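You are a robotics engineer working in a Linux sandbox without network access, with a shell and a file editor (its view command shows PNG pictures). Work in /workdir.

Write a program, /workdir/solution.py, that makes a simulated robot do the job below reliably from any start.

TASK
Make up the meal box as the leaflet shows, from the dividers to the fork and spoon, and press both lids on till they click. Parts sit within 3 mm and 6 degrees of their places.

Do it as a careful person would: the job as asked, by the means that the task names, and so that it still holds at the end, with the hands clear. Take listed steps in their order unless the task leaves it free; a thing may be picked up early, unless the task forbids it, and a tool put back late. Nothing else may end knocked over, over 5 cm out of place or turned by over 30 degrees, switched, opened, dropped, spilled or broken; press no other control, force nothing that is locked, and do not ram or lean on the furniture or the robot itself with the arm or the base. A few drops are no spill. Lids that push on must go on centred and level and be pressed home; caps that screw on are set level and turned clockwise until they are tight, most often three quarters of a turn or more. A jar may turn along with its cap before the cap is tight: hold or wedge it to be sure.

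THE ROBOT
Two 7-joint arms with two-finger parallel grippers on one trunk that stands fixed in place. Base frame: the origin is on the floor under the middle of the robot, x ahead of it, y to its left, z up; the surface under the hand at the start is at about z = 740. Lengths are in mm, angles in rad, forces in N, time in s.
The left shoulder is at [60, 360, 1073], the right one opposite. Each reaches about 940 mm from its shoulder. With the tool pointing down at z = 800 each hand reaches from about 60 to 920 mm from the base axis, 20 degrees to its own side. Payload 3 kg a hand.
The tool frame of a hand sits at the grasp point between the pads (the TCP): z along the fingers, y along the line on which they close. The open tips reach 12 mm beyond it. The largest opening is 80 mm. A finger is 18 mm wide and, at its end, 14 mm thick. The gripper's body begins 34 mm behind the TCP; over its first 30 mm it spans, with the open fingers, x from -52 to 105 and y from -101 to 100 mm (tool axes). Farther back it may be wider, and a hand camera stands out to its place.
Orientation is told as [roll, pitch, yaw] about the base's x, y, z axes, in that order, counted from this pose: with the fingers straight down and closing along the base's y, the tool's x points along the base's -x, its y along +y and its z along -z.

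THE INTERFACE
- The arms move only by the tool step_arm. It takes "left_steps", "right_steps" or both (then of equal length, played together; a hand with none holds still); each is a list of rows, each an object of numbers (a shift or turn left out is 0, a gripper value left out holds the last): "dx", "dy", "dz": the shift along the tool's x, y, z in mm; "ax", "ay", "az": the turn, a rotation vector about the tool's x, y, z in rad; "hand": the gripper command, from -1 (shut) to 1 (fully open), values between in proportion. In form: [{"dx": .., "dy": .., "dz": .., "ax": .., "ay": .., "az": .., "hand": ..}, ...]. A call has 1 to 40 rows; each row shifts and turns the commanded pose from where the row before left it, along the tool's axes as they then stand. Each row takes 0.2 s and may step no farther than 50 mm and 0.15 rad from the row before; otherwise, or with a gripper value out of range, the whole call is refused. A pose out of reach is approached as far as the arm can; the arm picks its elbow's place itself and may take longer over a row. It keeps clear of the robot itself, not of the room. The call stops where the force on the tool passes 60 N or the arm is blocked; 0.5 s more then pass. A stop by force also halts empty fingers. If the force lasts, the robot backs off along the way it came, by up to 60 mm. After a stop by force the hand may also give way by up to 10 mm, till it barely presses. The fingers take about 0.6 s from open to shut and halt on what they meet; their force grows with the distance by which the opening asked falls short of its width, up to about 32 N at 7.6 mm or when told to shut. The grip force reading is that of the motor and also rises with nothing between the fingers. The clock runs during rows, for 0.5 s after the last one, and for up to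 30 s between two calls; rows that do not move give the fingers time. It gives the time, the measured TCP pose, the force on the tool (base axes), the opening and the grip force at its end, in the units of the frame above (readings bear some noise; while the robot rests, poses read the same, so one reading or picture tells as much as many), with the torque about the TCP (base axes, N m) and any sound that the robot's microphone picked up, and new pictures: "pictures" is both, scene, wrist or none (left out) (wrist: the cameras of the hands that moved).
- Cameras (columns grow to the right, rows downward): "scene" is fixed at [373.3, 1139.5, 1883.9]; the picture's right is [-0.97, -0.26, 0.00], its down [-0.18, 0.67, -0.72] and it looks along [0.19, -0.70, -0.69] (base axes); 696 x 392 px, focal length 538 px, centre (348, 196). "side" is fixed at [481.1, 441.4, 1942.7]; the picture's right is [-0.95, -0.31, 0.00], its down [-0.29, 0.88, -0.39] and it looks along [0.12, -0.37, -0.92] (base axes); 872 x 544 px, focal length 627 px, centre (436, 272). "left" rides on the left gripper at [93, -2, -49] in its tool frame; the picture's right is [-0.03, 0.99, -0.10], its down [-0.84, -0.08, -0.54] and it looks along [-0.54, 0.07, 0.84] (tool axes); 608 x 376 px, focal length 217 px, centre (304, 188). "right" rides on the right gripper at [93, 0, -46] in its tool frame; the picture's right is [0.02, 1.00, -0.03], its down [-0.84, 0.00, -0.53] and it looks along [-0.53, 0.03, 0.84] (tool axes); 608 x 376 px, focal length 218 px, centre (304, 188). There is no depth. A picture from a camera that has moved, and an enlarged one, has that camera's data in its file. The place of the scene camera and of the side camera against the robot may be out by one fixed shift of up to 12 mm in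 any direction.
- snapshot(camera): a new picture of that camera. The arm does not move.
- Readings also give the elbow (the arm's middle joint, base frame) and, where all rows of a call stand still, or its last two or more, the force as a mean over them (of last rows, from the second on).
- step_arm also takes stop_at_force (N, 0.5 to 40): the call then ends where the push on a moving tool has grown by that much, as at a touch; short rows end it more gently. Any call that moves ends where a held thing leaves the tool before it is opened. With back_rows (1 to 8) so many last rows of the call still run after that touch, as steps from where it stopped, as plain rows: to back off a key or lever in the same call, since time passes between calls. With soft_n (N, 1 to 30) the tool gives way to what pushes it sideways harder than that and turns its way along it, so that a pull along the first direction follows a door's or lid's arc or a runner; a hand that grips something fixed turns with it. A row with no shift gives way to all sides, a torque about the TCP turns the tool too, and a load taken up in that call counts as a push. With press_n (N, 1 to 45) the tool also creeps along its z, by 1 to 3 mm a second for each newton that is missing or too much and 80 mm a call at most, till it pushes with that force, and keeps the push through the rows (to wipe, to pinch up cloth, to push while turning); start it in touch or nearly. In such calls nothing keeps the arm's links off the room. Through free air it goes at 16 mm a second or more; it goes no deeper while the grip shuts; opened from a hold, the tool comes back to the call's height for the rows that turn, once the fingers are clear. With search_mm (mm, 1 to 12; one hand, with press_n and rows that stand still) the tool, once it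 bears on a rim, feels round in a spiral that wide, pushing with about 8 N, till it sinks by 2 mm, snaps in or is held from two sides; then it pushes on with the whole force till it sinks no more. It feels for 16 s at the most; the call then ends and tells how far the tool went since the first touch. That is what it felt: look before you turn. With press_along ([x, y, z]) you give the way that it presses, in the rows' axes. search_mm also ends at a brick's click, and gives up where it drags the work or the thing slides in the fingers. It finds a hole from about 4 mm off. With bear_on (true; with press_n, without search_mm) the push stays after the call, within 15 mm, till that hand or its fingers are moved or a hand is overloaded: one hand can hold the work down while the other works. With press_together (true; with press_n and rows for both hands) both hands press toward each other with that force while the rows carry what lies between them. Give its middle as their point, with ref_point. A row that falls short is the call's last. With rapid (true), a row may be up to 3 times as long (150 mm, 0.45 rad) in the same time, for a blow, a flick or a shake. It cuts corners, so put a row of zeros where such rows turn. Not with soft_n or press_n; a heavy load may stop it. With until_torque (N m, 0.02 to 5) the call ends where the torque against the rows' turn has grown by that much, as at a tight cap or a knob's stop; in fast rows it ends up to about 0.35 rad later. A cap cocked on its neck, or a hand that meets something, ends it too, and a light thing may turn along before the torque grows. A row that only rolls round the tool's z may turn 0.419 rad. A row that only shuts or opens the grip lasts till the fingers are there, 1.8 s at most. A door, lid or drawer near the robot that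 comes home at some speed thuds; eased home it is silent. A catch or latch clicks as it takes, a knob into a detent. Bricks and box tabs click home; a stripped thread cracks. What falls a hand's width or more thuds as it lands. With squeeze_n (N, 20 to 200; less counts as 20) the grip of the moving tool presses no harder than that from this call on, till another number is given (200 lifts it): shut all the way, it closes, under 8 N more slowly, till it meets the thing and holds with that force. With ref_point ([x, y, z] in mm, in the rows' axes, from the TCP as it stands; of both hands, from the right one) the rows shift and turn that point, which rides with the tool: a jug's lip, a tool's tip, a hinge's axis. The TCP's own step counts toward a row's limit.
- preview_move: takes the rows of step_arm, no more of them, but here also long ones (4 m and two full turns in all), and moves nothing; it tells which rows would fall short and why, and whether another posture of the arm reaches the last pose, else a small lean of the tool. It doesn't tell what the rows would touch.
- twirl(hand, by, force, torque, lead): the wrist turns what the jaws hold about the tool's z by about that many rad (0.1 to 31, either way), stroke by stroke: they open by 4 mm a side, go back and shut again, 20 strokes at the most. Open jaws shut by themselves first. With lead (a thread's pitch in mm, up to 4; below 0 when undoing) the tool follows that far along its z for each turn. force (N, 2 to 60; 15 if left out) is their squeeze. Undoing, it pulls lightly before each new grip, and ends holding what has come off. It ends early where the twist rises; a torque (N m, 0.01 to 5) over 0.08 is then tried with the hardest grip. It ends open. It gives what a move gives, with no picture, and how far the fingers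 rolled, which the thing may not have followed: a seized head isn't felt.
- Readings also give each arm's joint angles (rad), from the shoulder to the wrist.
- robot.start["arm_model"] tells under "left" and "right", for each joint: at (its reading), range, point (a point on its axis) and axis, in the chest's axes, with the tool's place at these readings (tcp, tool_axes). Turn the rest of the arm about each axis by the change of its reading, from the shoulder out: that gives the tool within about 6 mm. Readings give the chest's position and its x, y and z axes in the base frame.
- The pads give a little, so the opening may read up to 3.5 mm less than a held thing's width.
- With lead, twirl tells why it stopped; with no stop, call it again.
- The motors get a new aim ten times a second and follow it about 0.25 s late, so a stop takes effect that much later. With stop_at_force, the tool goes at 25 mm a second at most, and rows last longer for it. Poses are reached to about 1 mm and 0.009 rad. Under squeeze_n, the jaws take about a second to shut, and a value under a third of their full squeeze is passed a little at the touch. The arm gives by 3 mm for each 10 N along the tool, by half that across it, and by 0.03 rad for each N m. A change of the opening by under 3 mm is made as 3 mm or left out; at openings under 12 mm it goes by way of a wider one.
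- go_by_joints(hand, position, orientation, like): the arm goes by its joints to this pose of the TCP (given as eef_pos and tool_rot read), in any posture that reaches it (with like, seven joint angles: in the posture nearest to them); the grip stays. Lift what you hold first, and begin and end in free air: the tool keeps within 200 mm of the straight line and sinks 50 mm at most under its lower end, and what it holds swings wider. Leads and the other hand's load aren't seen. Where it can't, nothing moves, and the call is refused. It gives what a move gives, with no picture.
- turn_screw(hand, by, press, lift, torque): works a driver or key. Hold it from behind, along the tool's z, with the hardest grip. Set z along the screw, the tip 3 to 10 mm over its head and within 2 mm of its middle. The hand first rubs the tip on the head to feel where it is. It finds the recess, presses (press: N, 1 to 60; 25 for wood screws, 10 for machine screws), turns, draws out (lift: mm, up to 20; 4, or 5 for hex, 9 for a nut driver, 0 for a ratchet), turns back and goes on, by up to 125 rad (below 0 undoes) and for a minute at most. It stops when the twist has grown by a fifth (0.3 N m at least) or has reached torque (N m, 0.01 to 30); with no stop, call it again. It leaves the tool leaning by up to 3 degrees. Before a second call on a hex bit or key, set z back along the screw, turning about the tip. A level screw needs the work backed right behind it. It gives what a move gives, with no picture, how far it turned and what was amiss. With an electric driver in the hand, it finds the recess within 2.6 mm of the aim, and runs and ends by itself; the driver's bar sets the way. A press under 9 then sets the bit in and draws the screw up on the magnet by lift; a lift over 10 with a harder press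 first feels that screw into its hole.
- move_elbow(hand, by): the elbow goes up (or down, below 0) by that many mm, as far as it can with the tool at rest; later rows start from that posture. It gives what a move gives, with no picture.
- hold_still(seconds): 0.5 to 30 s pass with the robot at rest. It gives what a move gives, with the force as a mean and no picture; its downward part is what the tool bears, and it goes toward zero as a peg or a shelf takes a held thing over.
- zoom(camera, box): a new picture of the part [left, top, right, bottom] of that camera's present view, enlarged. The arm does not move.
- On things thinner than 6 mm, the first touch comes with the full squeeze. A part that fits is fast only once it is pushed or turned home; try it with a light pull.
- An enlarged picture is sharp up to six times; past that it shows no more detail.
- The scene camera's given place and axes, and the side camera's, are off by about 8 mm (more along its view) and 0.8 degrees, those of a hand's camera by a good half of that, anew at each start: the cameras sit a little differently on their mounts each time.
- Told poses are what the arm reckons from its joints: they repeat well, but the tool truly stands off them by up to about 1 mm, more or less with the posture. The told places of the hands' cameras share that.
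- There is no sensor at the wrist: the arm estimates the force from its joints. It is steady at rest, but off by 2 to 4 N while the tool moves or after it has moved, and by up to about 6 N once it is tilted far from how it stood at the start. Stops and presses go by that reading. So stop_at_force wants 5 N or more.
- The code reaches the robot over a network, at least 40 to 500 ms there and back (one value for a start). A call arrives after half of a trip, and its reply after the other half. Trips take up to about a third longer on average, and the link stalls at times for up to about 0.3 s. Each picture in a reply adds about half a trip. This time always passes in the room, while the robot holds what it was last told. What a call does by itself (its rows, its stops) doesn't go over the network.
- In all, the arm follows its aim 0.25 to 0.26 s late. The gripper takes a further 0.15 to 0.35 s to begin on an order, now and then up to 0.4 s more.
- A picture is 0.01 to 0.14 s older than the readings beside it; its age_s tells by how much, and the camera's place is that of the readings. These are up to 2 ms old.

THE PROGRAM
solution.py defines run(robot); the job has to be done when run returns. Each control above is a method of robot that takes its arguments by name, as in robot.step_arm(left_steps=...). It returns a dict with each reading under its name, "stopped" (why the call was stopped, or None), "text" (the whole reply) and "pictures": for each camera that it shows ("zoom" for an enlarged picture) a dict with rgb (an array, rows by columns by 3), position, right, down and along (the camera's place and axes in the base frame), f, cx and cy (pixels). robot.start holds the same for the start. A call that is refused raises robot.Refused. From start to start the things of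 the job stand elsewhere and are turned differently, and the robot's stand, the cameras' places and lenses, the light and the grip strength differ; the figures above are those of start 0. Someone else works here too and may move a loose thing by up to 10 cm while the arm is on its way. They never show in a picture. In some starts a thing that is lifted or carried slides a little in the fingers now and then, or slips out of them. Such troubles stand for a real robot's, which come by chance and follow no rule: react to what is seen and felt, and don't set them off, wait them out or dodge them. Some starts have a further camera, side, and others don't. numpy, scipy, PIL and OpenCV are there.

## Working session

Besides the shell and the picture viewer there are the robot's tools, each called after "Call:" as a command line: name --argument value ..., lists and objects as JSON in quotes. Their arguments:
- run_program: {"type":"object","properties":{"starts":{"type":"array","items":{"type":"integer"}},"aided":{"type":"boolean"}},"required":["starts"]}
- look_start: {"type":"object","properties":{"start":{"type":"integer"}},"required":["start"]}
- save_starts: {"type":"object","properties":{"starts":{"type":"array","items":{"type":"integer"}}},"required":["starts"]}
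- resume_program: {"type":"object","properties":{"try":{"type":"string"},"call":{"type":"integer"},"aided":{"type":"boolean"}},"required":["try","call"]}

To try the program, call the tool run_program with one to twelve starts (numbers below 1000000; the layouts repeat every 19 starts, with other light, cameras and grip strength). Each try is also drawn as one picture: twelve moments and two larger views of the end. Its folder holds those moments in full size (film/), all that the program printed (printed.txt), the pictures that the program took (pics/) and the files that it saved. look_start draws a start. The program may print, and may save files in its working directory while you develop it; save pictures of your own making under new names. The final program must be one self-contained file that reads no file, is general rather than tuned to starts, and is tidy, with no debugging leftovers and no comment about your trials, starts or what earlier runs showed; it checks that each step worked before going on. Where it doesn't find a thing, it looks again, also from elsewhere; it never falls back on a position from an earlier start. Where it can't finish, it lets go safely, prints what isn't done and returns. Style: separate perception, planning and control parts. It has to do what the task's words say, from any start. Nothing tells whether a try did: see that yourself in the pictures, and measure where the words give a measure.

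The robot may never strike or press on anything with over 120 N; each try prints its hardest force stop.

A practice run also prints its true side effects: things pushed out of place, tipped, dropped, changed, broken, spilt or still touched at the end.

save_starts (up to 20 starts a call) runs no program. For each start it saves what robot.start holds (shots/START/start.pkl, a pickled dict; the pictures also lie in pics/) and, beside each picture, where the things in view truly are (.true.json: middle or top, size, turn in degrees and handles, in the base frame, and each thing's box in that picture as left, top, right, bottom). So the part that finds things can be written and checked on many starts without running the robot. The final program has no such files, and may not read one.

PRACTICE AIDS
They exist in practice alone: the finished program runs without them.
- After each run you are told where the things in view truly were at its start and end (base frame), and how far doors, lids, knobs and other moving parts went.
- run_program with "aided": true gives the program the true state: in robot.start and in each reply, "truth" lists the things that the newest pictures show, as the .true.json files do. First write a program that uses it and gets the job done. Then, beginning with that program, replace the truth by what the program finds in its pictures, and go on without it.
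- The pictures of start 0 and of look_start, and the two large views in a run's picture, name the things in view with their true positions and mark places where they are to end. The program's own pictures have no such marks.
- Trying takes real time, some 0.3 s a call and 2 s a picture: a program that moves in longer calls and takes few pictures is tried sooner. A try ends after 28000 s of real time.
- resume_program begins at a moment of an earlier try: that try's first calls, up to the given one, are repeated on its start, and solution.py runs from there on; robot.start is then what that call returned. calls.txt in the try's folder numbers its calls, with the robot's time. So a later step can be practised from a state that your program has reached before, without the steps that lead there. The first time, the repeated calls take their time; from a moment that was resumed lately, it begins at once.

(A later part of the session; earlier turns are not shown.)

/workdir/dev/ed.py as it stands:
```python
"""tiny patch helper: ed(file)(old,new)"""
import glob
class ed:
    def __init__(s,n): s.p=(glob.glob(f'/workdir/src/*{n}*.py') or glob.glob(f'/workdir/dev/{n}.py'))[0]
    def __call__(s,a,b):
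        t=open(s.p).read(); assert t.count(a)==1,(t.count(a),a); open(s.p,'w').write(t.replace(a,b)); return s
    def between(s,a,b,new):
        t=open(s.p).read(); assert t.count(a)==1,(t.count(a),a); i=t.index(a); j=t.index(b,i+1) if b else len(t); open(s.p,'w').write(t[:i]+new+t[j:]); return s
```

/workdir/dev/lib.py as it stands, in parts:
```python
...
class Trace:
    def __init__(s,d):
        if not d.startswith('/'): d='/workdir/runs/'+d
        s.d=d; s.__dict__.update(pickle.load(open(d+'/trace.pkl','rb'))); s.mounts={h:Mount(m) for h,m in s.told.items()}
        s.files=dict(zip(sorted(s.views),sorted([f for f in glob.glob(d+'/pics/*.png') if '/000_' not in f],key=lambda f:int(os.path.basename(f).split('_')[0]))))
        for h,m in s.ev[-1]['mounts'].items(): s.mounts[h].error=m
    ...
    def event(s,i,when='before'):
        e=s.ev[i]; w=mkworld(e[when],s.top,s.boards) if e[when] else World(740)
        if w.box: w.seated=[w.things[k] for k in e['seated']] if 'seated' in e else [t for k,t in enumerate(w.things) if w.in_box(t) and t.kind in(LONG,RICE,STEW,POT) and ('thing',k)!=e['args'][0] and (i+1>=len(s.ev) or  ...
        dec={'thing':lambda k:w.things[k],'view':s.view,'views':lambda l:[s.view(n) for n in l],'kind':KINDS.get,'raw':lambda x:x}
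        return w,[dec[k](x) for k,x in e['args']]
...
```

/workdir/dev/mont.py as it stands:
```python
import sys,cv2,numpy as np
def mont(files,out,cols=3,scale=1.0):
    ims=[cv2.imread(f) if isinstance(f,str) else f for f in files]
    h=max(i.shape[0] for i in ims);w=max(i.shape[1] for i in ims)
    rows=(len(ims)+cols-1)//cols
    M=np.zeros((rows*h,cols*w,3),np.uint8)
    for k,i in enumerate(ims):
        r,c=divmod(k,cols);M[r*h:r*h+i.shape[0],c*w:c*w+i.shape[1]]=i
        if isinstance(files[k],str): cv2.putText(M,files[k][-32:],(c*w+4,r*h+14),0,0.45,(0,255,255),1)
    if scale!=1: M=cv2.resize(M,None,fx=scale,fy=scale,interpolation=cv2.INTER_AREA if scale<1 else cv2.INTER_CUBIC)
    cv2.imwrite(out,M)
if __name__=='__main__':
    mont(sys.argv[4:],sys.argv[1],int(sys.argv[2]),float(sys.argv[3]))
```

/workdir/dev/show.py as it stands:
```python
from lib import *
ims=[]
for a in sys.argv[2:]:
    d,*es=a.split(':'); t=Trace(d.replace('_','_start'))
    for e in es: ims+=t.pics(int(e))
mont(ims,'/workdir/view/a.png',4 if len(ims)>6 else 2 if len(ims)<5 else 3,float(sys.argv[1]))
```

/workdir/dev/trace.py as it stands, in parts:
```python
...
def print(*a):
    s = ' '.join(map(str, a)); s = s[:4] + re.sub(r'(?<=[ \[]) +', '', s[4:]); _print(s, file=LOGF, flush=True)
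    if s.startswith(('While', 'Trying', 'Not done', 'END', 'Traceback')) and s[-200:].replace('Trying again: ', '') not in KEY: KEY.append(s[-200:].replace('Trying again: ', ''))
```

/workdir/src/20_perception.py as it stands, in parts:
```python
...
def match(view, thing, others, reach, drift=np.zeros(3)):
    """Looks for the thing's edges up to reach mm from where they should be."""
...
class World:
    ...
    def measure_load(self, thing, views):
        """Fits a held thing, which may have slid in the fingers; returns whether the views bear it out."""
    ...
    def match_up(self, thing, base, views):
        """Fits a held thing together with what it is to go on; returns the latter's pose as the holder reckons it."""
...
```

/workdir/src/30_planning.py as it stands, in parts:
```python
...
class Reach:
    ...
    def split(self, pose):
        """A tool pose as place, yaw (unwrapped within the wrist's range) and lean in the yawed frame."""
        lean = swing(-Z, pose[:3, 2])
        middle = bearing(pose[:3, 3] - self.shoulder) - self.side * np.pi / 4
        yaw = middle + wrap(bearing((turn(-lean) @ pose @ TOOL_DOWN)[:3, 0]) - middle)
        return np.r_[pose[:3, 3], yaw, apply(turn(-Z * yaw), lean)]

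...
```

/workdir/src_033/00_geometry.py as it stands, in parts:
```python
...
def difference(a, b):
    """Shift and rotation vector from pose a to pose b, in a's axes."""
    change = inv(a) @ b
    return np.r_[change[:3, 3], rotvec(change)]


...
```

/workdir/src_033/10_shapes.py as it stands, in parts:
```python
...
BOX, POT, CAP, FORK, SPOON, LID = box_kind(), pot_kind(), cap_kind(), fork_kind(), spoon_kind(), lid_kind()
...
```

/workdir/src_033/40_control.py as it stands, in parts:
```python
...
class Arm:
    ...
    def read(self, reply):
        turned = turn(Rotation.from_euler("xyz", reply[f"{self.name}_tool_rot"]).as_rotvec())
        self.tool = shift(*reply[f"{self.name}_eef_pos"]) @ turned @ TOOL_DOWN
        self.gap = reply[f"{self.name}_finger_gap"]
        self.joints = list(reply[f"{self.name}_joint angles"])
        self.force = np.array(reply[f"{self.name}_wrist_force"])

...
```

```bash
cd /workdir; head -42 runs/034_start87/trace.txt | cut -c1-170; echo ...; awk '/take box lid/{f=1} f' runs/034_start87/trace.txt | grep -v match_up | cut -c1-170 | head -70
```

```text
  E0 measure short divider[840.1 63.9 740.6] -> True d[0.9 0.2 1.2 89.2 -0.5 -2.1] | short:82/196,89/214
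#5 take short divider[840.1 63.9 740.6]
   
#5 slide short divider[840.1 63.9 740.6]
  E1 missing short divider[840.1 63.9 740.6] -> d[0. 0. 0. -0. 0. -0.] | box:95/55 short:80/71 short:0/0 rice :0/0
   #10 l stop_8 z763.7 F[1 -1 0] g0.0 
   #11 l stop_8 z757.6 F[0 -1 1] g0.0 touch 
   lowered to 2.1 [1.4 0.4 -1.6 -0.3 0.1 -0.3]
   #13 l stop_15 z757.0 F[1 2 3] g0.0 
Trying again: the short divider had to be slid clear first.
  E2 measure short divider[825.3 30.2 740.4] -> True d[-1.9 -0.1 -1.7 0.1 0.6 0. ] | short:96/178,79/143
#19 take short divider[825.3 30.2 740.4]
   pick right [-36.6 12.3 11.9] z[0.43, -0.9, -0.0] open 36 cost 19.7
  E3 missing short divider[825.3 30.2 740.4] -> d[-0. 0. 0. -0. -0. 0.] | box:100/86 short:95/39 short:82/22 rice :64/107
   #24 r stop_8 z757.2 F[0 1 0] g35.9 touch 
Trying again: the fingers met something on the way to the short divider.
  E4 measure short divider[825.5 30.5 740.7] -> True d[0.3 0.3 0.1 -0.1 0. 0.1] | short:85/168,96/141
#32 take short divider[825.5 30.5 740.7]
   pick right [-36.6 12.3 11.9] z[0.43, -0.9, -0.0] open 36 cost 43.7
  E5 missing short divider[825.5 30.5 740.7] -> d[0. 0. 0. -0. -0. 0.] | box:99/86 short:95/39 short:74/23 rice :61/108
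   #38 r stop_8 z756.2 F[-1 0 0] g35.9 touch 
Trying again: the fingers met something on the way to the short divider.
  E6 measure short divider[825.3 30.5 740.6] -> True d[-0.1 -0.1 -0.2 -0. -0.1 -0.1] | short:84/223,95/181
#48 take short divider[825.3 30.5 740.6]
   
#48 slide short divider[825.3 30.5 740.6]
  E7 missing short divider[825.3 30.5 740.6] -> d[0. 0. 0. 0. -0. -0.] | box:83/52 short:78/68 short:47/36 rice :0/0
   #52 l stop_8 z764.6 F[1 1 0] g0.0 
   #53 l stop_8 z757.7 F[0 1 2] g0.0 touch 
   lowered to 2.2 [1.5 0.8 -1.7 -0.1 0.2 -0. ]
   #55 l stop_15 z757.0 F[2 2 3] g0.0 
Trying again: the short divider had to be slid clear first.
  E8 measure short divider[805.7 1.3 738.5] -> True d[1.1 -1.8 0.9 0.8 -7.2 8. ] | short:96/207,96/158
#61 take short divider[805.7 1.3 738.5]
   pick right [-36.6 10.5 11.9] z[0.0, -1.0, -0.0] open 36 cost 8.1
  E9 missing short divider[805.7 1.3 738.5] -> d[0. 0. 0. 0. 0. -0.] | box:92/177 short:87/60 short:100/10
   #67 r stop_8 z745.9 F[-2 -1 5] g35.4 
   #68 r squee200 z746.0 F[0 -1 4] g23.0 
#69 hand_over right
  E10 measure_load short divider(held) -> True d[0.1 1.7 -0. -0.1 0.2 -0.2] | short:91/92,98/98
   #75 l stop_8 z1007.1 F[-1 2 0] g18.6 
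   #76 l squee200 z1007.1 F[-1 2 0] g2.2 
...
#420 take box lid[796.5 -463.3 769.2]
   pick right [0. 0. 50.1] z[0.0, 0.0, -1.0] open 25 cost 0.0
  E81 missing box lid[796.5 -463.3 769.2] -> d[-0. 0. 0. 0. 0. 0.] | box l:100/60
   #424 r stop_8 z790.6 F[0 0 1] g25.1 
   #425 r squee200 z790.7 F[0 0 1] g13.5 
#426 put right
  E82 measure_load box lid(held) -> True d[0.2 -0. 0.2 -0.1 -0.3 1.9] | box l:100/19,86/22,82/33,82/38
   #434 r stop_8 z818.3 F[0 -1 0] g13.5 
   #435 r stop_8 z813.0 F[0 0 0] g13.5 
   lowered to 10.8 [0.6 -0.5 -10.8 -0.1 0.3 0.2]
   #436 r stop_8 z809.7 F[0 0 1] g13.5 touch 
   lowered to 7.5 [-0. 0.6 -7.5 -0.1 -0.4 0.1]
  E84 measure_load box lid(held) -> True d[-0.5 -0.1 -0.1 -0.2 0.4 0. ] | box l:100/20,100/24,81/32,82/39
   #443 r stop_8 z819.8 F[0 0 1] g13.5 
   #444 r stop_8 z813.3 F[1 1 -1] g13.5 
   lowered to 11.1 [-0.2 0.1 -11.1 -0.2 0.2 -0.3]
   #445 r stop_8 z809.9 F[1 0 0] g13.5 touch 
   lowered to 7.7 [-0.5 0.1 -7.7 -0.3 -0.5 0. ]
  E86 measure_load box lid(held) -> True d[-0.7 -0. -0.5 -0.1 0.4 0.2] | box l:100/20,100/23,85/33,82/39
   #452 r stop_8 z818.7 F[0 0 0] g13.5 
   #453 r stop_8 z812.7 F[0 0 1] g13.5 
   lowered to 10.5 [0.4 0.3 -10.5 0.1 0.1 -0.5]
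   #454 r stop_8 z808.7 F[-1 1 0] g13.5 touch 
   lowered to 6.5 [0.3 -0. -6.5 -0. -0.6 -0.4]
  E88 measure_load box lid(held) -> True d[-1.2 0. -0.4 -0. 0.8 0.2] | box l:100/20,100/24,85/33,84/37
   #461 r stop_8 z818.9 F[-1 0 -1] g13.5 
   #462 r stop_8 z813.3 F[0 0 -1] g13.5 
   lowered to 10.8 [0.5 -0.1 -10.8 -0.1 0.1 -0.1]
   #463 r stop_8 z809.8 F[0 0 1] g13.5 touch 
   lowered to 7.3 [0.2 -0.2 -7.3 -0.1 -0.6 -0.1]
Trying again: the box lid does not go into its seat.
#465 put right
  E90 measure_load box lid(held) -> True d[0.6 -0.2 -0.2 -0.2 -0.6 -0.1] | box l:100/18,96/24,82/33,82/38
   #473 r stop_8 z819.6 F[1 -1 3] g13.5 
   #474 r stop_8 z811.9 F[0 0 0] g13.5 
   lowered to 9.8 [0.5 -0.2 -9.7 0.5 0.5 -0. ]
   #475 r stop_8 z809.3 F[0 -1 1] g13.5 touch 
   lowered to 7.2 [-0.8 0. -7.2 -0.2 -0.3 -0.1]
  E92 measure_load box lid(held) -> True d[0.6 -0.2 -0.3 -0.3 -0.7 -0.1] | box l:89/19,87/23,84/32,82/39
   #482 r stop_8 z819.8 F[1 0 1] g13.5 
   #483 r stop_8 z813.5 F[1 0 1] g13.5 
   lowered to 11.4 [0.3 -0.1 -11.3 0.1 -0.2 -0.1]
   #484 r stop_8 z804.7 F[0 -1 2] g13.5 touch 
   lowered to 2.6 [0.2 -0.6 -2.5 -0.2 -0.1 -0.7]
   #485 r squee200 z804.7 F[0 0 2] g18.6 
  E94 measure box[684.7 -120.8 744.8] -> True d[-0.3 0.2 0. -0. 0. -0.4] | box:96/234,74/186 long :25/24,38/128
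  E95 measure box lid[684.6 -120.9 783.1] -> True d[-0.1 0.9 -0.8 0.4 -0.1 -0.8] | box l:100/61,100/55
MISFIT box lid [-0. -0.1 2.5] [-0.2 0. -0.1]
#495 press_on box lid[684.6 -120.9 783.1]
  E96 missing box lid[684.6 -120.9 783.1] -> d[0. 0. 0. 0. 0. 0.] | box:70/99
   #501 r stop_8 z823.6 F[0 1 1] g0.0 touch 
   #502 r press25 z823.2 F[-7 -1 25] g0.0 
   #505 r stop_8 z823.6 F[1 -1 1] g0.0 touch 
   #506 r press45 z822.3 F[-12 -6 44] g0.0 {'heard': 'snap'}
  E97 measure box[685. -120.1 744.8] -> True d[0.6 0.6 0. -0. 0. -0.1] | box:97/245,37/197 long :29/14,35/129
  E98 measure box lid[685. -120.2 782.1] -> True d[0.1 0.2 -1. 0.2 0.1 0.1] | box l:100/63,100/43
MISFIT box lid [-0.1 -0.1 1.5] [-0.4 -0.1 0. ]
MISFIT fork [0.3 -0.3 0.5] [-1.1 -0.6 -0. ]
MISFIT spoon [-0.6 -0.6 0.8] [-0.5 -1.1 -0.4]
END f[0.3 -0.3] s[-0.6 -0.6] true [0.7 -0.8] [-0.2 -1.8] clicks 2 slides [1, 1]
END t 1219.1 calls 514 views 177 cpu 67
```

```bash
cd /workdir/dev && cat > retries.py <<'E'
import glob,re,sys,collections
C=collections.defaultdict(list)
for d in sorted(glob.glob('/workdir/runs/'+sys.argv[1]+'/trace.txt')):
    c=collections.Counter(re.findall(r'match_up ([a-z ]+)\(held',open(d).read()))
    for k,v in c.items(): C[k].append((v,d.split('/')[-2].replace('start','')))
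for k,v in C.items(): print(k,sorted(collections.Counter(a for a,_ in v).items()),[b for a,b in v if a>(4 if 'short' in k else 2)])
E
python3 retries.py '03[1-3]*'; python3 show.py 1 034_87:82
```

```text
long divider [(1, 34), (7, 1)] ['031_51']
short divider [(2, 33), (3, 1), (4, 1)] []
rice tub [(1, 34)] []
stew tub [(1, 33), (2, 1)] []
sauce pot [(1, 25), (2, 9)] []
pot lid [(1, 32), (2, 2)] []
fork [(1, 33), (2, 1)] []
spoon [(1, 34)] []
box lid [(1, 32), (2, 1), (5, 1)] ['032_69']
```

View /workdir/view/a.png

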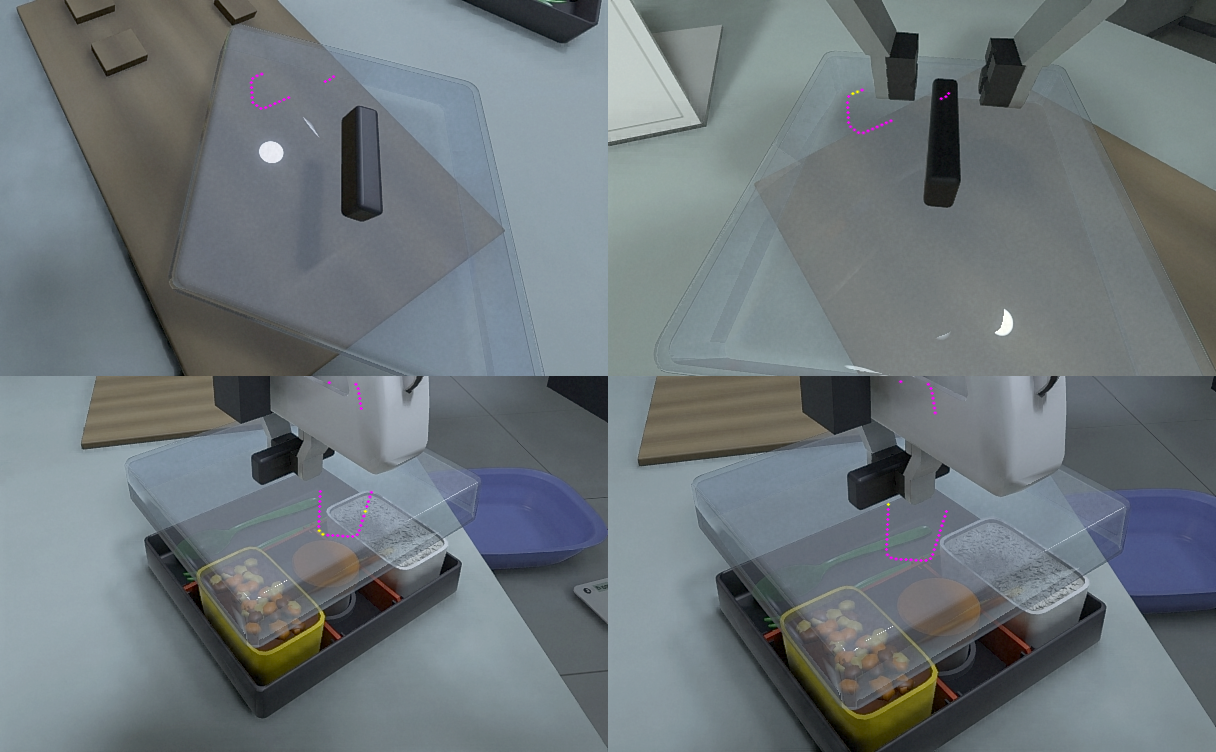

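```bash
cd /workdir/dev && sed -i "s/key=lambda f:int(os.path.basename(f).split('_')\[0\]))))/key=lambda f:int(os.path.basename(f).split('_')[0]))[-len(s.views):]))/" lib.py && python3 show.py 1 034_87:82
```

```text
(no output)
```

View /workdir/view/a.png

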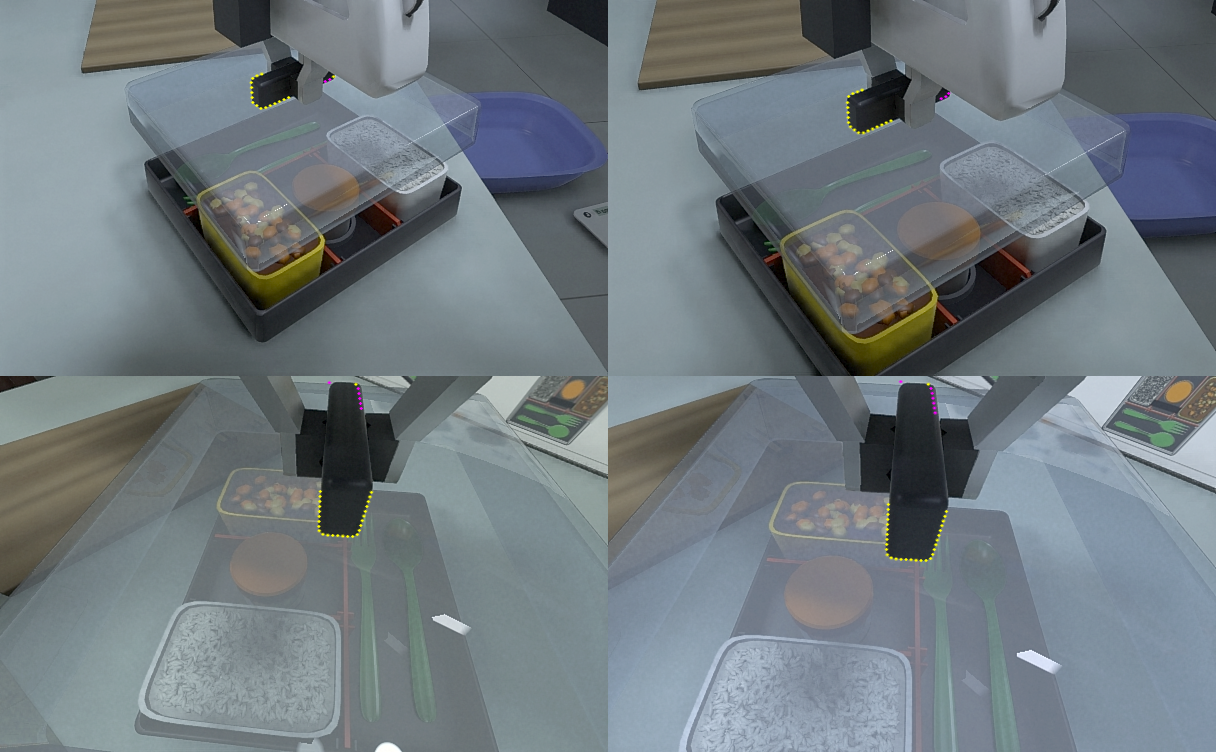

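```bash
cd /workdir/dev && cat > p8.py <<'E'
from ed import ed
e=ed('perception')
e('''        return 5, 0.1, 5, 0.02, 0.15, 0.02
''','''        return (5, 0.5, 5, 0.003, 0.15, 0.001) if thing.kind is LID else (5, 0.1, 5, 0.02, 0.15, 0.02)
''')
E
python3 p8.py; cat > t102.py <<'E'
from lib import *
for d in sorted(glob.glob('/workdir/runs/03[234]_*')):
    if not os.path.exists(d+'/trace.pkl'): continue
    T=Trace(d)
    for i,e in enumerate(T.ev):
        if e['name']=='measure_load' and e['before'][e['args'][0][1]][0]=='box lid':
            w,(th,vs)=T.event(i); p0=th.pose; w.measure_load(th,vs); b=w.match_up(th,w.box,vs)
            old=T.ev[i+1]['after'][e['args'][0][1]][1]
            print(d[-7:],(difference(old,th.pose)*[1,1,1,57,57,57]).round(1),(difference(p0,th.pose)*[1,1,1,57,57,57]).round(1),[int(100*match(v,th,w.things,.7).hits.mean()) for v in vs[2:]]); break
E
python3 t102.py 2>&1 | grep -v Warn
```

```text
start67 [ 0.4  0.4 -0.1  0.3 -0.2 -0.2] [-2.3  0.1 -0.9 -0.   2.2  0. ] [92, 92]
start69 [-0.1 -0.1  0.  -0.3  0.  -0.1] [-6.6  0.2  6.   0.  10.  -0. ] [95, 95]
start70 [ 0.7 -0.7 -0.  -0.8 -0.5 -0.2] [-0.8  0.1 -0.1  0.  -0.1  0. ] [75, 78]
start72 [ 0.  -0.3  0.  -0.4  0.   0. ] [ 0.8  0.1 -0.3  0.  -0.2 -0. ] [100, 100]
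start73 [-0.1  0.3  0.   0.4  0.   0.1] [ 1.  -0.1  0.4 -0.  -0.8 -0. ] [95, 97]
start75 [-0.  -0.1 -0.  -0.2 -0.   0. ] [-0.9  0.1  0.1  0.   1.3 -0. ] [96, 96]
start76 [-0.  -0.2 -0.  -0.3  0.   0. ] [ 0.6  0.  -0.   0.   0.3  0. ] [100, 100]
start77 [-0.5 -0.4  0.  -0.4  0.3  0.3] [-0.5  0.1 -0.8  0.   0.5 -0. ] [90, 86]
start79 [ 0.1 -0.3 -0.  -0.4 -0.1 -0. ] [ 0.9  0.1 -0.3  0.  -0.4  0. ] [82, 81]
start80 [ 0.  -0.2 -0.  -0.2 -0.   0.1] [-0.1  0.1  0.2  0.  -0.1 -0. ] [100, 100]
start81 [-0.  -0.2  0.1 -0.2  0.1  0.1] [ 0.6 -0.1  0.2  0.  -0.5  0. ] [100, 100]
start97 [-0.4 -0.2 -0.1 -0.1  0.2 -0.2] [ 1.1 -0.1 -1.   0.  -1.1  0. ] [77, 77]
tart116 [ 0.3  0.3  0.1  0.1 -0.2  0.3] [-2.6  0.1  0.6 -0.  -0.2 -0. ] [91, 92]
start82 [ 0.1  0.8  0.   0.8 -0.1  0.3] [-0.5 -0.1 -0.7 -0.  -0.2 -0. ] [94, 94]
start83 [-0.1 -0.3 -0.  -0.4  0.1  0.1] [ 1.   0.   0.4  0.  -0.5 -0. ] [100, 100]
start84 [-0.  -0.1  0.  -0.1  0.  -0.1] [-0.   0.  -0.9  0.   0.2  0. ] [100, 100]
start85 [ 0.  -0.1 -0.  -0.2 -0.  -0. ] [ 1.   0.1 -0.2  0.  -0.8 -0. ] [100, 100]
start86 [-0.1 -0.1  0.  -0.1  0.   0.1] [ 0.   0.1 -1.   0.   0.1 -0. ] [63, 63]
start88 [-0.   0.1  0.   0.1  0.  -0.1] [-1.8  0.1  1.1 -0.   4.2  0. ] [89, 95]
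start89 [ 0.3 -0.4  0.  -0.4 -0.2 -0.1] [-1.4  0.1 -0.4  0.   0.6  0. ] [86, 87]
start90 [-0.5 -0.1 -0.3  0.3  0.6 -1.3] [ 0.7 -0.4 -0.9  0.  -0.5  0. ] [84, 76]
start91 [-0.  -0.1  0.  -0.1  0.1  0.1] [ 0.8 -0.1 -0.7 -0.  -0.2 -0. ] [100, 100]
start92 [ 0.  -0.3 -0.  -0.1 -0.   0.3] [-1.2 -0.2 -0.5  0.   0.7  0. ] [97, 97]
start87 [ 2.1  0.7  0.1  0.1 -1.7 -1.8] [ 2.4  0.7  0.6  0.  -2.   0. ] [89, 93]
```

```bash
cd /workdir/dev && sed -i 's/(5, 0.5, 5, 0.003, 0.15, 0.001) if/(5, 0.3, 5, 0.02, 0.15, 0.002) if/' ../src/20_perception.py && python3 t102.py 2>&1 | grep -v Warn | cut -c1-42 | paste - - ; grep -n -A60 "long divider slipped" ../runs/031_start51/trace.txt | grep -v match_up | cut -c1-160 | head -64
```

```text
start67 [ 0.1  0.  -0.   0.  -0.1 -0. ] [-	start69 [ 15.6  -0.5  -6.9  -0.5 -18.4   0
start70 [ 0.3 -0.1  0.  -0.1 -0.2 -0.1] [-	start72 [ 0.1 -0.1  0.  -0.2 -0.   0. ] [ 
start73 [-0.  -0.1  0.  -0.   0.   0.1] [ 	start75 [ 0.  -0.  -0.  -0.1 -0.  -0. ] [-
start76 [-0. -0.  0.  0.  0.  0.] [0.6 0.2	start77 [-0.3  0.   0.   0.   0.2  0.2] [-
start79 [ 0.1 -0.1 -0.  -0.2 -0.1 -0.1] [ 	start80 [ 0.  -0.  -0.  -0.1 -0.   0.1] [-
start81 [-0.1  0.1  0.1  0.2  0.2  0. ] [ 	start97 [-0.2  0.  -0.   0.1  0.1 -0.1] [ 
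tart116 [ 0.1 -0.1  0.  -0.1 -0.1  0.1] [-	start82 [-0.2 -0.1  0.  -0.   0.1 -0.1] [-
start83 [-0.1 -0.1 -0.  -0.1  0.   0.1] [ 	start84 [ 0.  -0.  -0.  -0.  -0.  -0.1] [-
start85 [ 0.1  0.   0.  -0.  -0.1 -0. ] [ 	start86 [ 0.1  0.1 -0.   0.1 -0.   0. ] [ 
start88 [-0.1 -0.   0.1 -0.   0.1 -0.1] [-	start89 [ 0. -0.  0. -0. -0. -0.] [-1.7  0
start90 [-0.3  0.5 -0.1  0.6  0.3 -1.1] [ 	start91 [-0.  -0.2  0.  -0.2  0.   0.1] [ 
start92 [ 0.  -0.1 -0.   0.  -0.   0.3] [-	start87 [ 2.1  1.1  0.1  0.7 -1.7 -1.7] [ 
34:Trying again: the long divider slipped out of the fingers.
35-#72 search long divider[888.7 310. 790.7]
36-  E20 identify ['long divider[888.7 310. 790.7]'] -> long divider[898. 306.9 755. ] | 
37-  E21 refind long divider[898. 306.9 755. ] -> True d[1.3 8.1 -20.7 101.6 -2.3 -13.6] | 
38-  E22 measure long divider[898. 307.7 754. ] -> True d[0.9 -1.8 -0.1 -4. -0.1 0.3] | long :94/184,90/213
39-#82 take long divider[898. 307.7 754. ]
40-   
41-#82 slide long divider[898. 307.7 754. ]
42-  E23 missing long divider[898. 307.7 754. ] -> d[-0. 0. -0. -0. 0. 0.] | long :90/158 short:99/88 short:82/34 sauce:0/0
43-   #86 l stop_8 z786.7 F[0 1 3] g0.0 
44-   #87 l stop_8 z774.2 F[0 0 3] g0.0 
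45-   lowered to -4.0 [1.4 -0. 3.7 0. -0.2 -0.3]
46-   #89 l stop_15 z771.7 F[-1 2 3] g0.0 
47-Trying again: the long divider had to be slid clear first.
48-  E24 measure long divider[898.3 300. 754.6] -> True d[6.5 1.6 -2.5 1.4 1.1 0.1] | long :94/224,90/236
49-#95 take long divider[898.3 300. 754.6]
50-   pick left [-31.6 15.3 13.2] z[0.0, -0.92, 0.39] open 23 cost 10.1
51-  E25 missing long divider[898.3 300. 754.6] -> d[0. -0. 0. -0. -0. 0.] | long :95/192 short:78/85 short:0/0 sauce:0/0
52-   #100 l stop_8 z774.1 F[1 2 4] g22.7 
53-   #101 l squee200 z774.2 F[0 2 4] g9.5 
54-#102 hand_over left
55-  E26 measure_load long divider(held) -> True d[-0. -1.2 3. -2. -0. -0. ] | long :92/226,97/175
56-   #109 r stop_8 z1029.4 F[1 2 1] g18.8 
57-   #110 r squee200 z1029.5 F[1 2 2] g2.5 
58-   #111 l squee200 z1012.1 F[1 -2 0] g21.6 
59-   JOINTS left [-2.6 0.4 2.3 2.6 -0.4 0.9 0.1] [-0.3 -0.3 0.1 2.6 0. 0.8 -0.2]
60-#115 put right
61-  E27 measure_load long divider(held) -> True d[1.5 -0.1 -1.8 0.3 -2.7 0.2] | long :65/57,65/92,89/139,95/139
63-   #123 r stop_8 z810.0 F[0 1 1] g2.5 
64-   #124 r stop_8 z805.7 F[-2 1 2] g2.5 
65-   lowered to 32.2 [1.7 -0.2 -32.2 0.2 0. -0.3]
66-   #125 r stop_8 z779.9 F[-2 1 5] g2.5 
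67-   lowered to 6.4 [0.5 -0.2 -6.4 -0.2 0.6 -0.1]
68-  E29 measure_load long divider(held) -> True d[-1.4 0.1 4.6 -0.1 4. -0.1] | long :76/94,78/148,99/174,100/152
70-   #132 r stop_8 z811.9 F[-1 0 2] g2.5 
71-   #133 r stop_8 z805.9 F[0 -1 2] g2.5 
72-   lowered to 32.2 [-0.2 0.4 -32.2 0. -0.3 0. ]
73-   #134 r stop_8 z780.0 F[-2 0 7] g2.5 
74-   lowered to 6.3 [0.7 0.8 -6.3 -0.2 0.9 0.1]
75-  E31 measure_load long divider(held) -> True d[-2.5 0.1 8.1 -0.2 6.8 -0.1] | long :37/46,38/72,80/147,94/145
77-  E33 measure_load long divider(held) -> True d[-0.2 -0. 0.5 -0.2 0.5 -0.1] | long :57/46,51/67,80/146,90/148
79-   #146 r stop_8 z810.0 F[0 1 0] g2.5 
80-   #147 r stop_8 z804.7 F[0 1 0] g2.5 
81-   lowered to 32.3 [-4.6 -0.1 -32. 0. 0.1 -0.1]
82-   #148 r stop_8 z801.6 F[0 2 1] g2.5 touch 
83-   lowered to 29.2 [-3.8 0.5 -29. -0.1 -0.5 0.1]
84-Trying again: the long divider does not go into its seat.
85-#151 put right
86-  E35 measure_load long divider(held) -> True d[-0.3 -0. 0.8 -0.3 0.6 -0.1] | long :51/45,53/68,82/148,92/144
88-   #161 r stop_8 z810.3 F[-3 2 1] g2.5 
89-   #162 r stop_8 z804.5 F[-2 1 1] g2.5 
90-   lowered to 32.1 [-4.1 -0.8 -31.8 0. 0.1 0.1]
91-   #163 r stop_8 z779.8 F[-2 0 2] g2.5 touch 
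92-   lowered to 7.4 [-0.7 -0.1 -7.3 -0.2 0.5 -0. ]
93-  E37 measure_load long divider(held) -> True d[-2.3 0.1 7.8 -0. 8.1 -0.1] | long :36/77,35/113,99/181,99/178
```

```bash
cd /workdir && cp -r src src_034 && awk 'length>120' src/*.py | wc -l && cat dev/build.py && python3 dev/build.py dev/trace.py && wc -l solution.py && cat dev/trace.py | head -120
```

```text
0
import glob,sys
s=''.join(open(f).read() for f in sorted(glob.glob('/workdir/src/*.py')))
for extra in sys.argv[1:]: s+='\n\n'+open(extra).read()
open('/workdir/solution.py','w').write(s); compile(s,'solution.py','exec'); print(len(s.splitlines()),'lines')
2481 lines
2481 solution.py
# ---- dev only ----
import re, pickle, sys, time, traceback
np.set_printoptions(precision=1, suppress=True, linewidth=200)
LAST = []; EV = []; VIEWS = []; JOB = []
class Spy:
    def __init__(s, r): s._r = r; s.n = 0; s.start = r.start; s.Refused = r.Refused; s.last = r.start; s.truth = None
    def __getattr__(s, name):
        def call(**k):
            s.n += 1
            r = getattr(s._r, name)(**k)
            if 'truth' in r and r['truth']: s.truth = r['truth']
            if 't' in r and 'left_eef_pos' in r: s.last = r
            if name == 'step_arm':
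                h = 'left' if 'left_steps' in k else 'right'
                opt = {a: b for a, b in k.items() if not a.endswith('_steps') and a != 'press_along'}
                extra = {a: b for a, b in r.items() if a not in s.start and a != 'truth' and 'mean' not in a and 'joints allow' not in a and 'as much as was asked' not in str(b) and not a.startswith('stop')}
                if opt or r['stopped'] or extra:
                    print(f"   #{s.n} {h[0]}", *[f"{a[:5]}{b:.0f}" for a, b in opt.items()], f"z{r[h+'_eef_pos'][2]} F{np.array(r[h+'_wrist_force']).round().astype(int)} g{r[h+'_finger_gap']}", 'touch' if 'as much as was asked' in str(r['stopped']) else (r['stopped'] or ''), extra or '')
            return r
        return call
def state(w): return [(t.kind.name, t.pose.copy(), t.scale, t.holder) for t in w.things]
def short(a):
    if isinstance(a, Thing): return f"{a.kind.name}{a.middle if not a.holder else '(held)'}"
    if isinstance(a, Arm): return a.name
    if isinstance(a, Pick): return f"pick {a.hand} {a.grip.tool[:3,3]} z{a.grip.tool[:3,2].round(2).tolist()} open {a.opening} cost {a.cost:.1f}"
    if isinstance(a, (bool, np.bool_, str)): return str(a)
    if isinstance(a, float): return f"{a:.2f}"
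    if isinstance(a, list) and a and isinstance(a[0], Thing): return str([short(t) for t in a])
    return ''
QS = []
_fit = fit
def fit(leeways, views, *a, **k):
    r = _fit(leeways, views, *a, **k)
    QS.append(' '.join(t.kind.name[:5] + ':' + ','.join(f"{100*h/max(n,1):.0f}/{n:.0f}" for h, n in v) for t, v in list(r.items())[:2]))
    return r
_view = Driver.view
def view(self, arm, pic):
    v = _view(self, arm, pic); v.n = self.robot.n; v.truth = self.robot.truth; VIEWS.append(v); return v
Driver.view = view
def spy_world(name):
    f = getattr(World, name)
    def g(w, *a, **k):
        before = state(w); QS.clear(); t0 = time.process_time()
        enc = [('thing', w.things.index(x)) if isinstance(x, Thing) else ('view', x.n) if isinstance(x, View) else ('views', [v.n for v in x]) if isinstance(x, list) and x and isinstance(x[0], View) else ('kind', x.name) if isinstance(x, Kind) else ('raw', x if isinstance(x, (tuple, np.ndarray, float, int)) else None) for x in a]
        r = f(w, *a, **k)
        EV.append(dict(name=name, seated=[w.things.index(t) for t in w.seated], args=enc, before=before, after=state(w), mounts={h: m.mount.error.copy() for h, m in JOB[0].arms.items()}))
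        ch = ' '.join(f"d{difference(before[i][1], w.things[i].pose) * [1,1,1,57,57,57]}" for kk, i in enc if kk == 'thing')
        print(f"  E{len(EV)-1} {name}", *filter(None, map(short, a)), '->', short(r), ch, '|', ' '.join(QS) if name in ('missing', 'clings') else (QS[-1] if QS and name.startswith(('measure', 'match')) else ''))
        return r
    setattr(World, name, g)
for _n in [n for n in vars(World) if n.startswith(('find', 'measure', 'calib', 'refind', 'missing', 'identify', 'match_up', 'clings'))]: spy_world(_n)
def spy_job(name):
    f = getattr(Job, name)
    def g(j, *a, **k):
        if name not in ('misfit', 'lower'): print(f"#{j.driver.robot.n} {name}", *filter(None, map(short, a)))
        r = f(j, *a, **k)
        if name == 'lower': print('   lowered to', round(r, 1), difference(a[1], a[0].tool) * [1,1,1,57,57,57])
        if name == 'misfit' and norm(r[0]) < 30 and LAST != [str(r)]: LAST[:] = [str(r)]; print('MISFIT', a[0].kind.name, r[0], r[1] * 57.3)
        return r
    setattr(Job, name, g)
_pt = plan_transfer
def plan_transfer(*a):
    r = _pt(*a); print('  ', short(r)); return r
for _n in ('search', 'misfit', 'take', 'put', 'lower', 'press_on', 'slide', 'hand_over', 'set_down', 'check_cutlery'):
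    if hasattr(Job, _n): spy_job(_n)
_ut = Driver.unwind
def ut(d, arm):
    j = arm.joints; s = arm.stuck; _ut(d, arm); print('   JOINTS', arm.name, 'STUCK' * s, np.array(j), np.array(arm.joints))
Driver.unwind = ut
_init = Job.__init__
def init(j, robot): _init(j, robot); JOB.append(j)
Job.__init__ = init
def verdict(j, spy):
    out = []
    for t in j.world.seated:
        if t.kind in (FORK, SPOON): out.append(f"{t.kind.name[0]}{j.misfit(t)[0][:2]}")
    for v in VIEWS[::-1]:
        T = {t['name']: t for t in v.truth or []}
        if all(k in T for k in ('meal box', 'takeaway fork', 'takeaway spoon')):
            b = T['meal box']; B = inv(shift(*b['centre']) @ turn(Z * np.radians(b['yaw'])))
            out += ['true'] + [str((apply(B, T[k]['centre']) - Y * y * j.world.scale)[:2]) for k, y in (('takeaway fork', -35), ('takeaway spoon', -68))]
            break
    return ' '.join(out) + f" clicks {len(j.caught)} slides {[n for t, n in j.touches.items() if t.kind in (FORK, SPOON)]}"
_run = run
def run(robot):
    spy = Spy(robot)
    try: _run(spy)
    except Exception: print(traceback.format_exc()[-1500:])
    j = JOB[0]
    try: print('END', verdict(j, spy))
    except Exception: print(traceback.format_exc()[-500:])
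    print('END t', spy.last['t'], 'calls', spy.n, 'views', len(VIEWS), 'cpu', round(time.process_time()))
    pickle.dump(dict(ev=EV, views={v.n: (v.focal, v.centre, v.hand, v.tools, v.gaps, v.truth) for v in VIEWS}, told={h: a.mount.told for h, a in j.arms.items()}, top=j.world.top, boards=j.world.boards, final=state(j.world)), open('trace.pkl', 'wb'))
    LOGF.close(); _print('\n'.join(KEY))
_print = print; LOGF = open('trace.txt', 'w'); KEY = []
def print(*a):
    s = ' '.join(map(str, a)); s = s[:4] + re.sub(r'(?<=[ \[]) +', '', s[4:]); _print(s, file=LOGF, flush=True)
    if s.startswith(('While', 'Trying', 'Not done', 'END', 'Traceback')) and s[-200:].replace('Trying again: ', '') not in KEY: KEY.append(s[-200:].replace('Trying again: ', ''))
```

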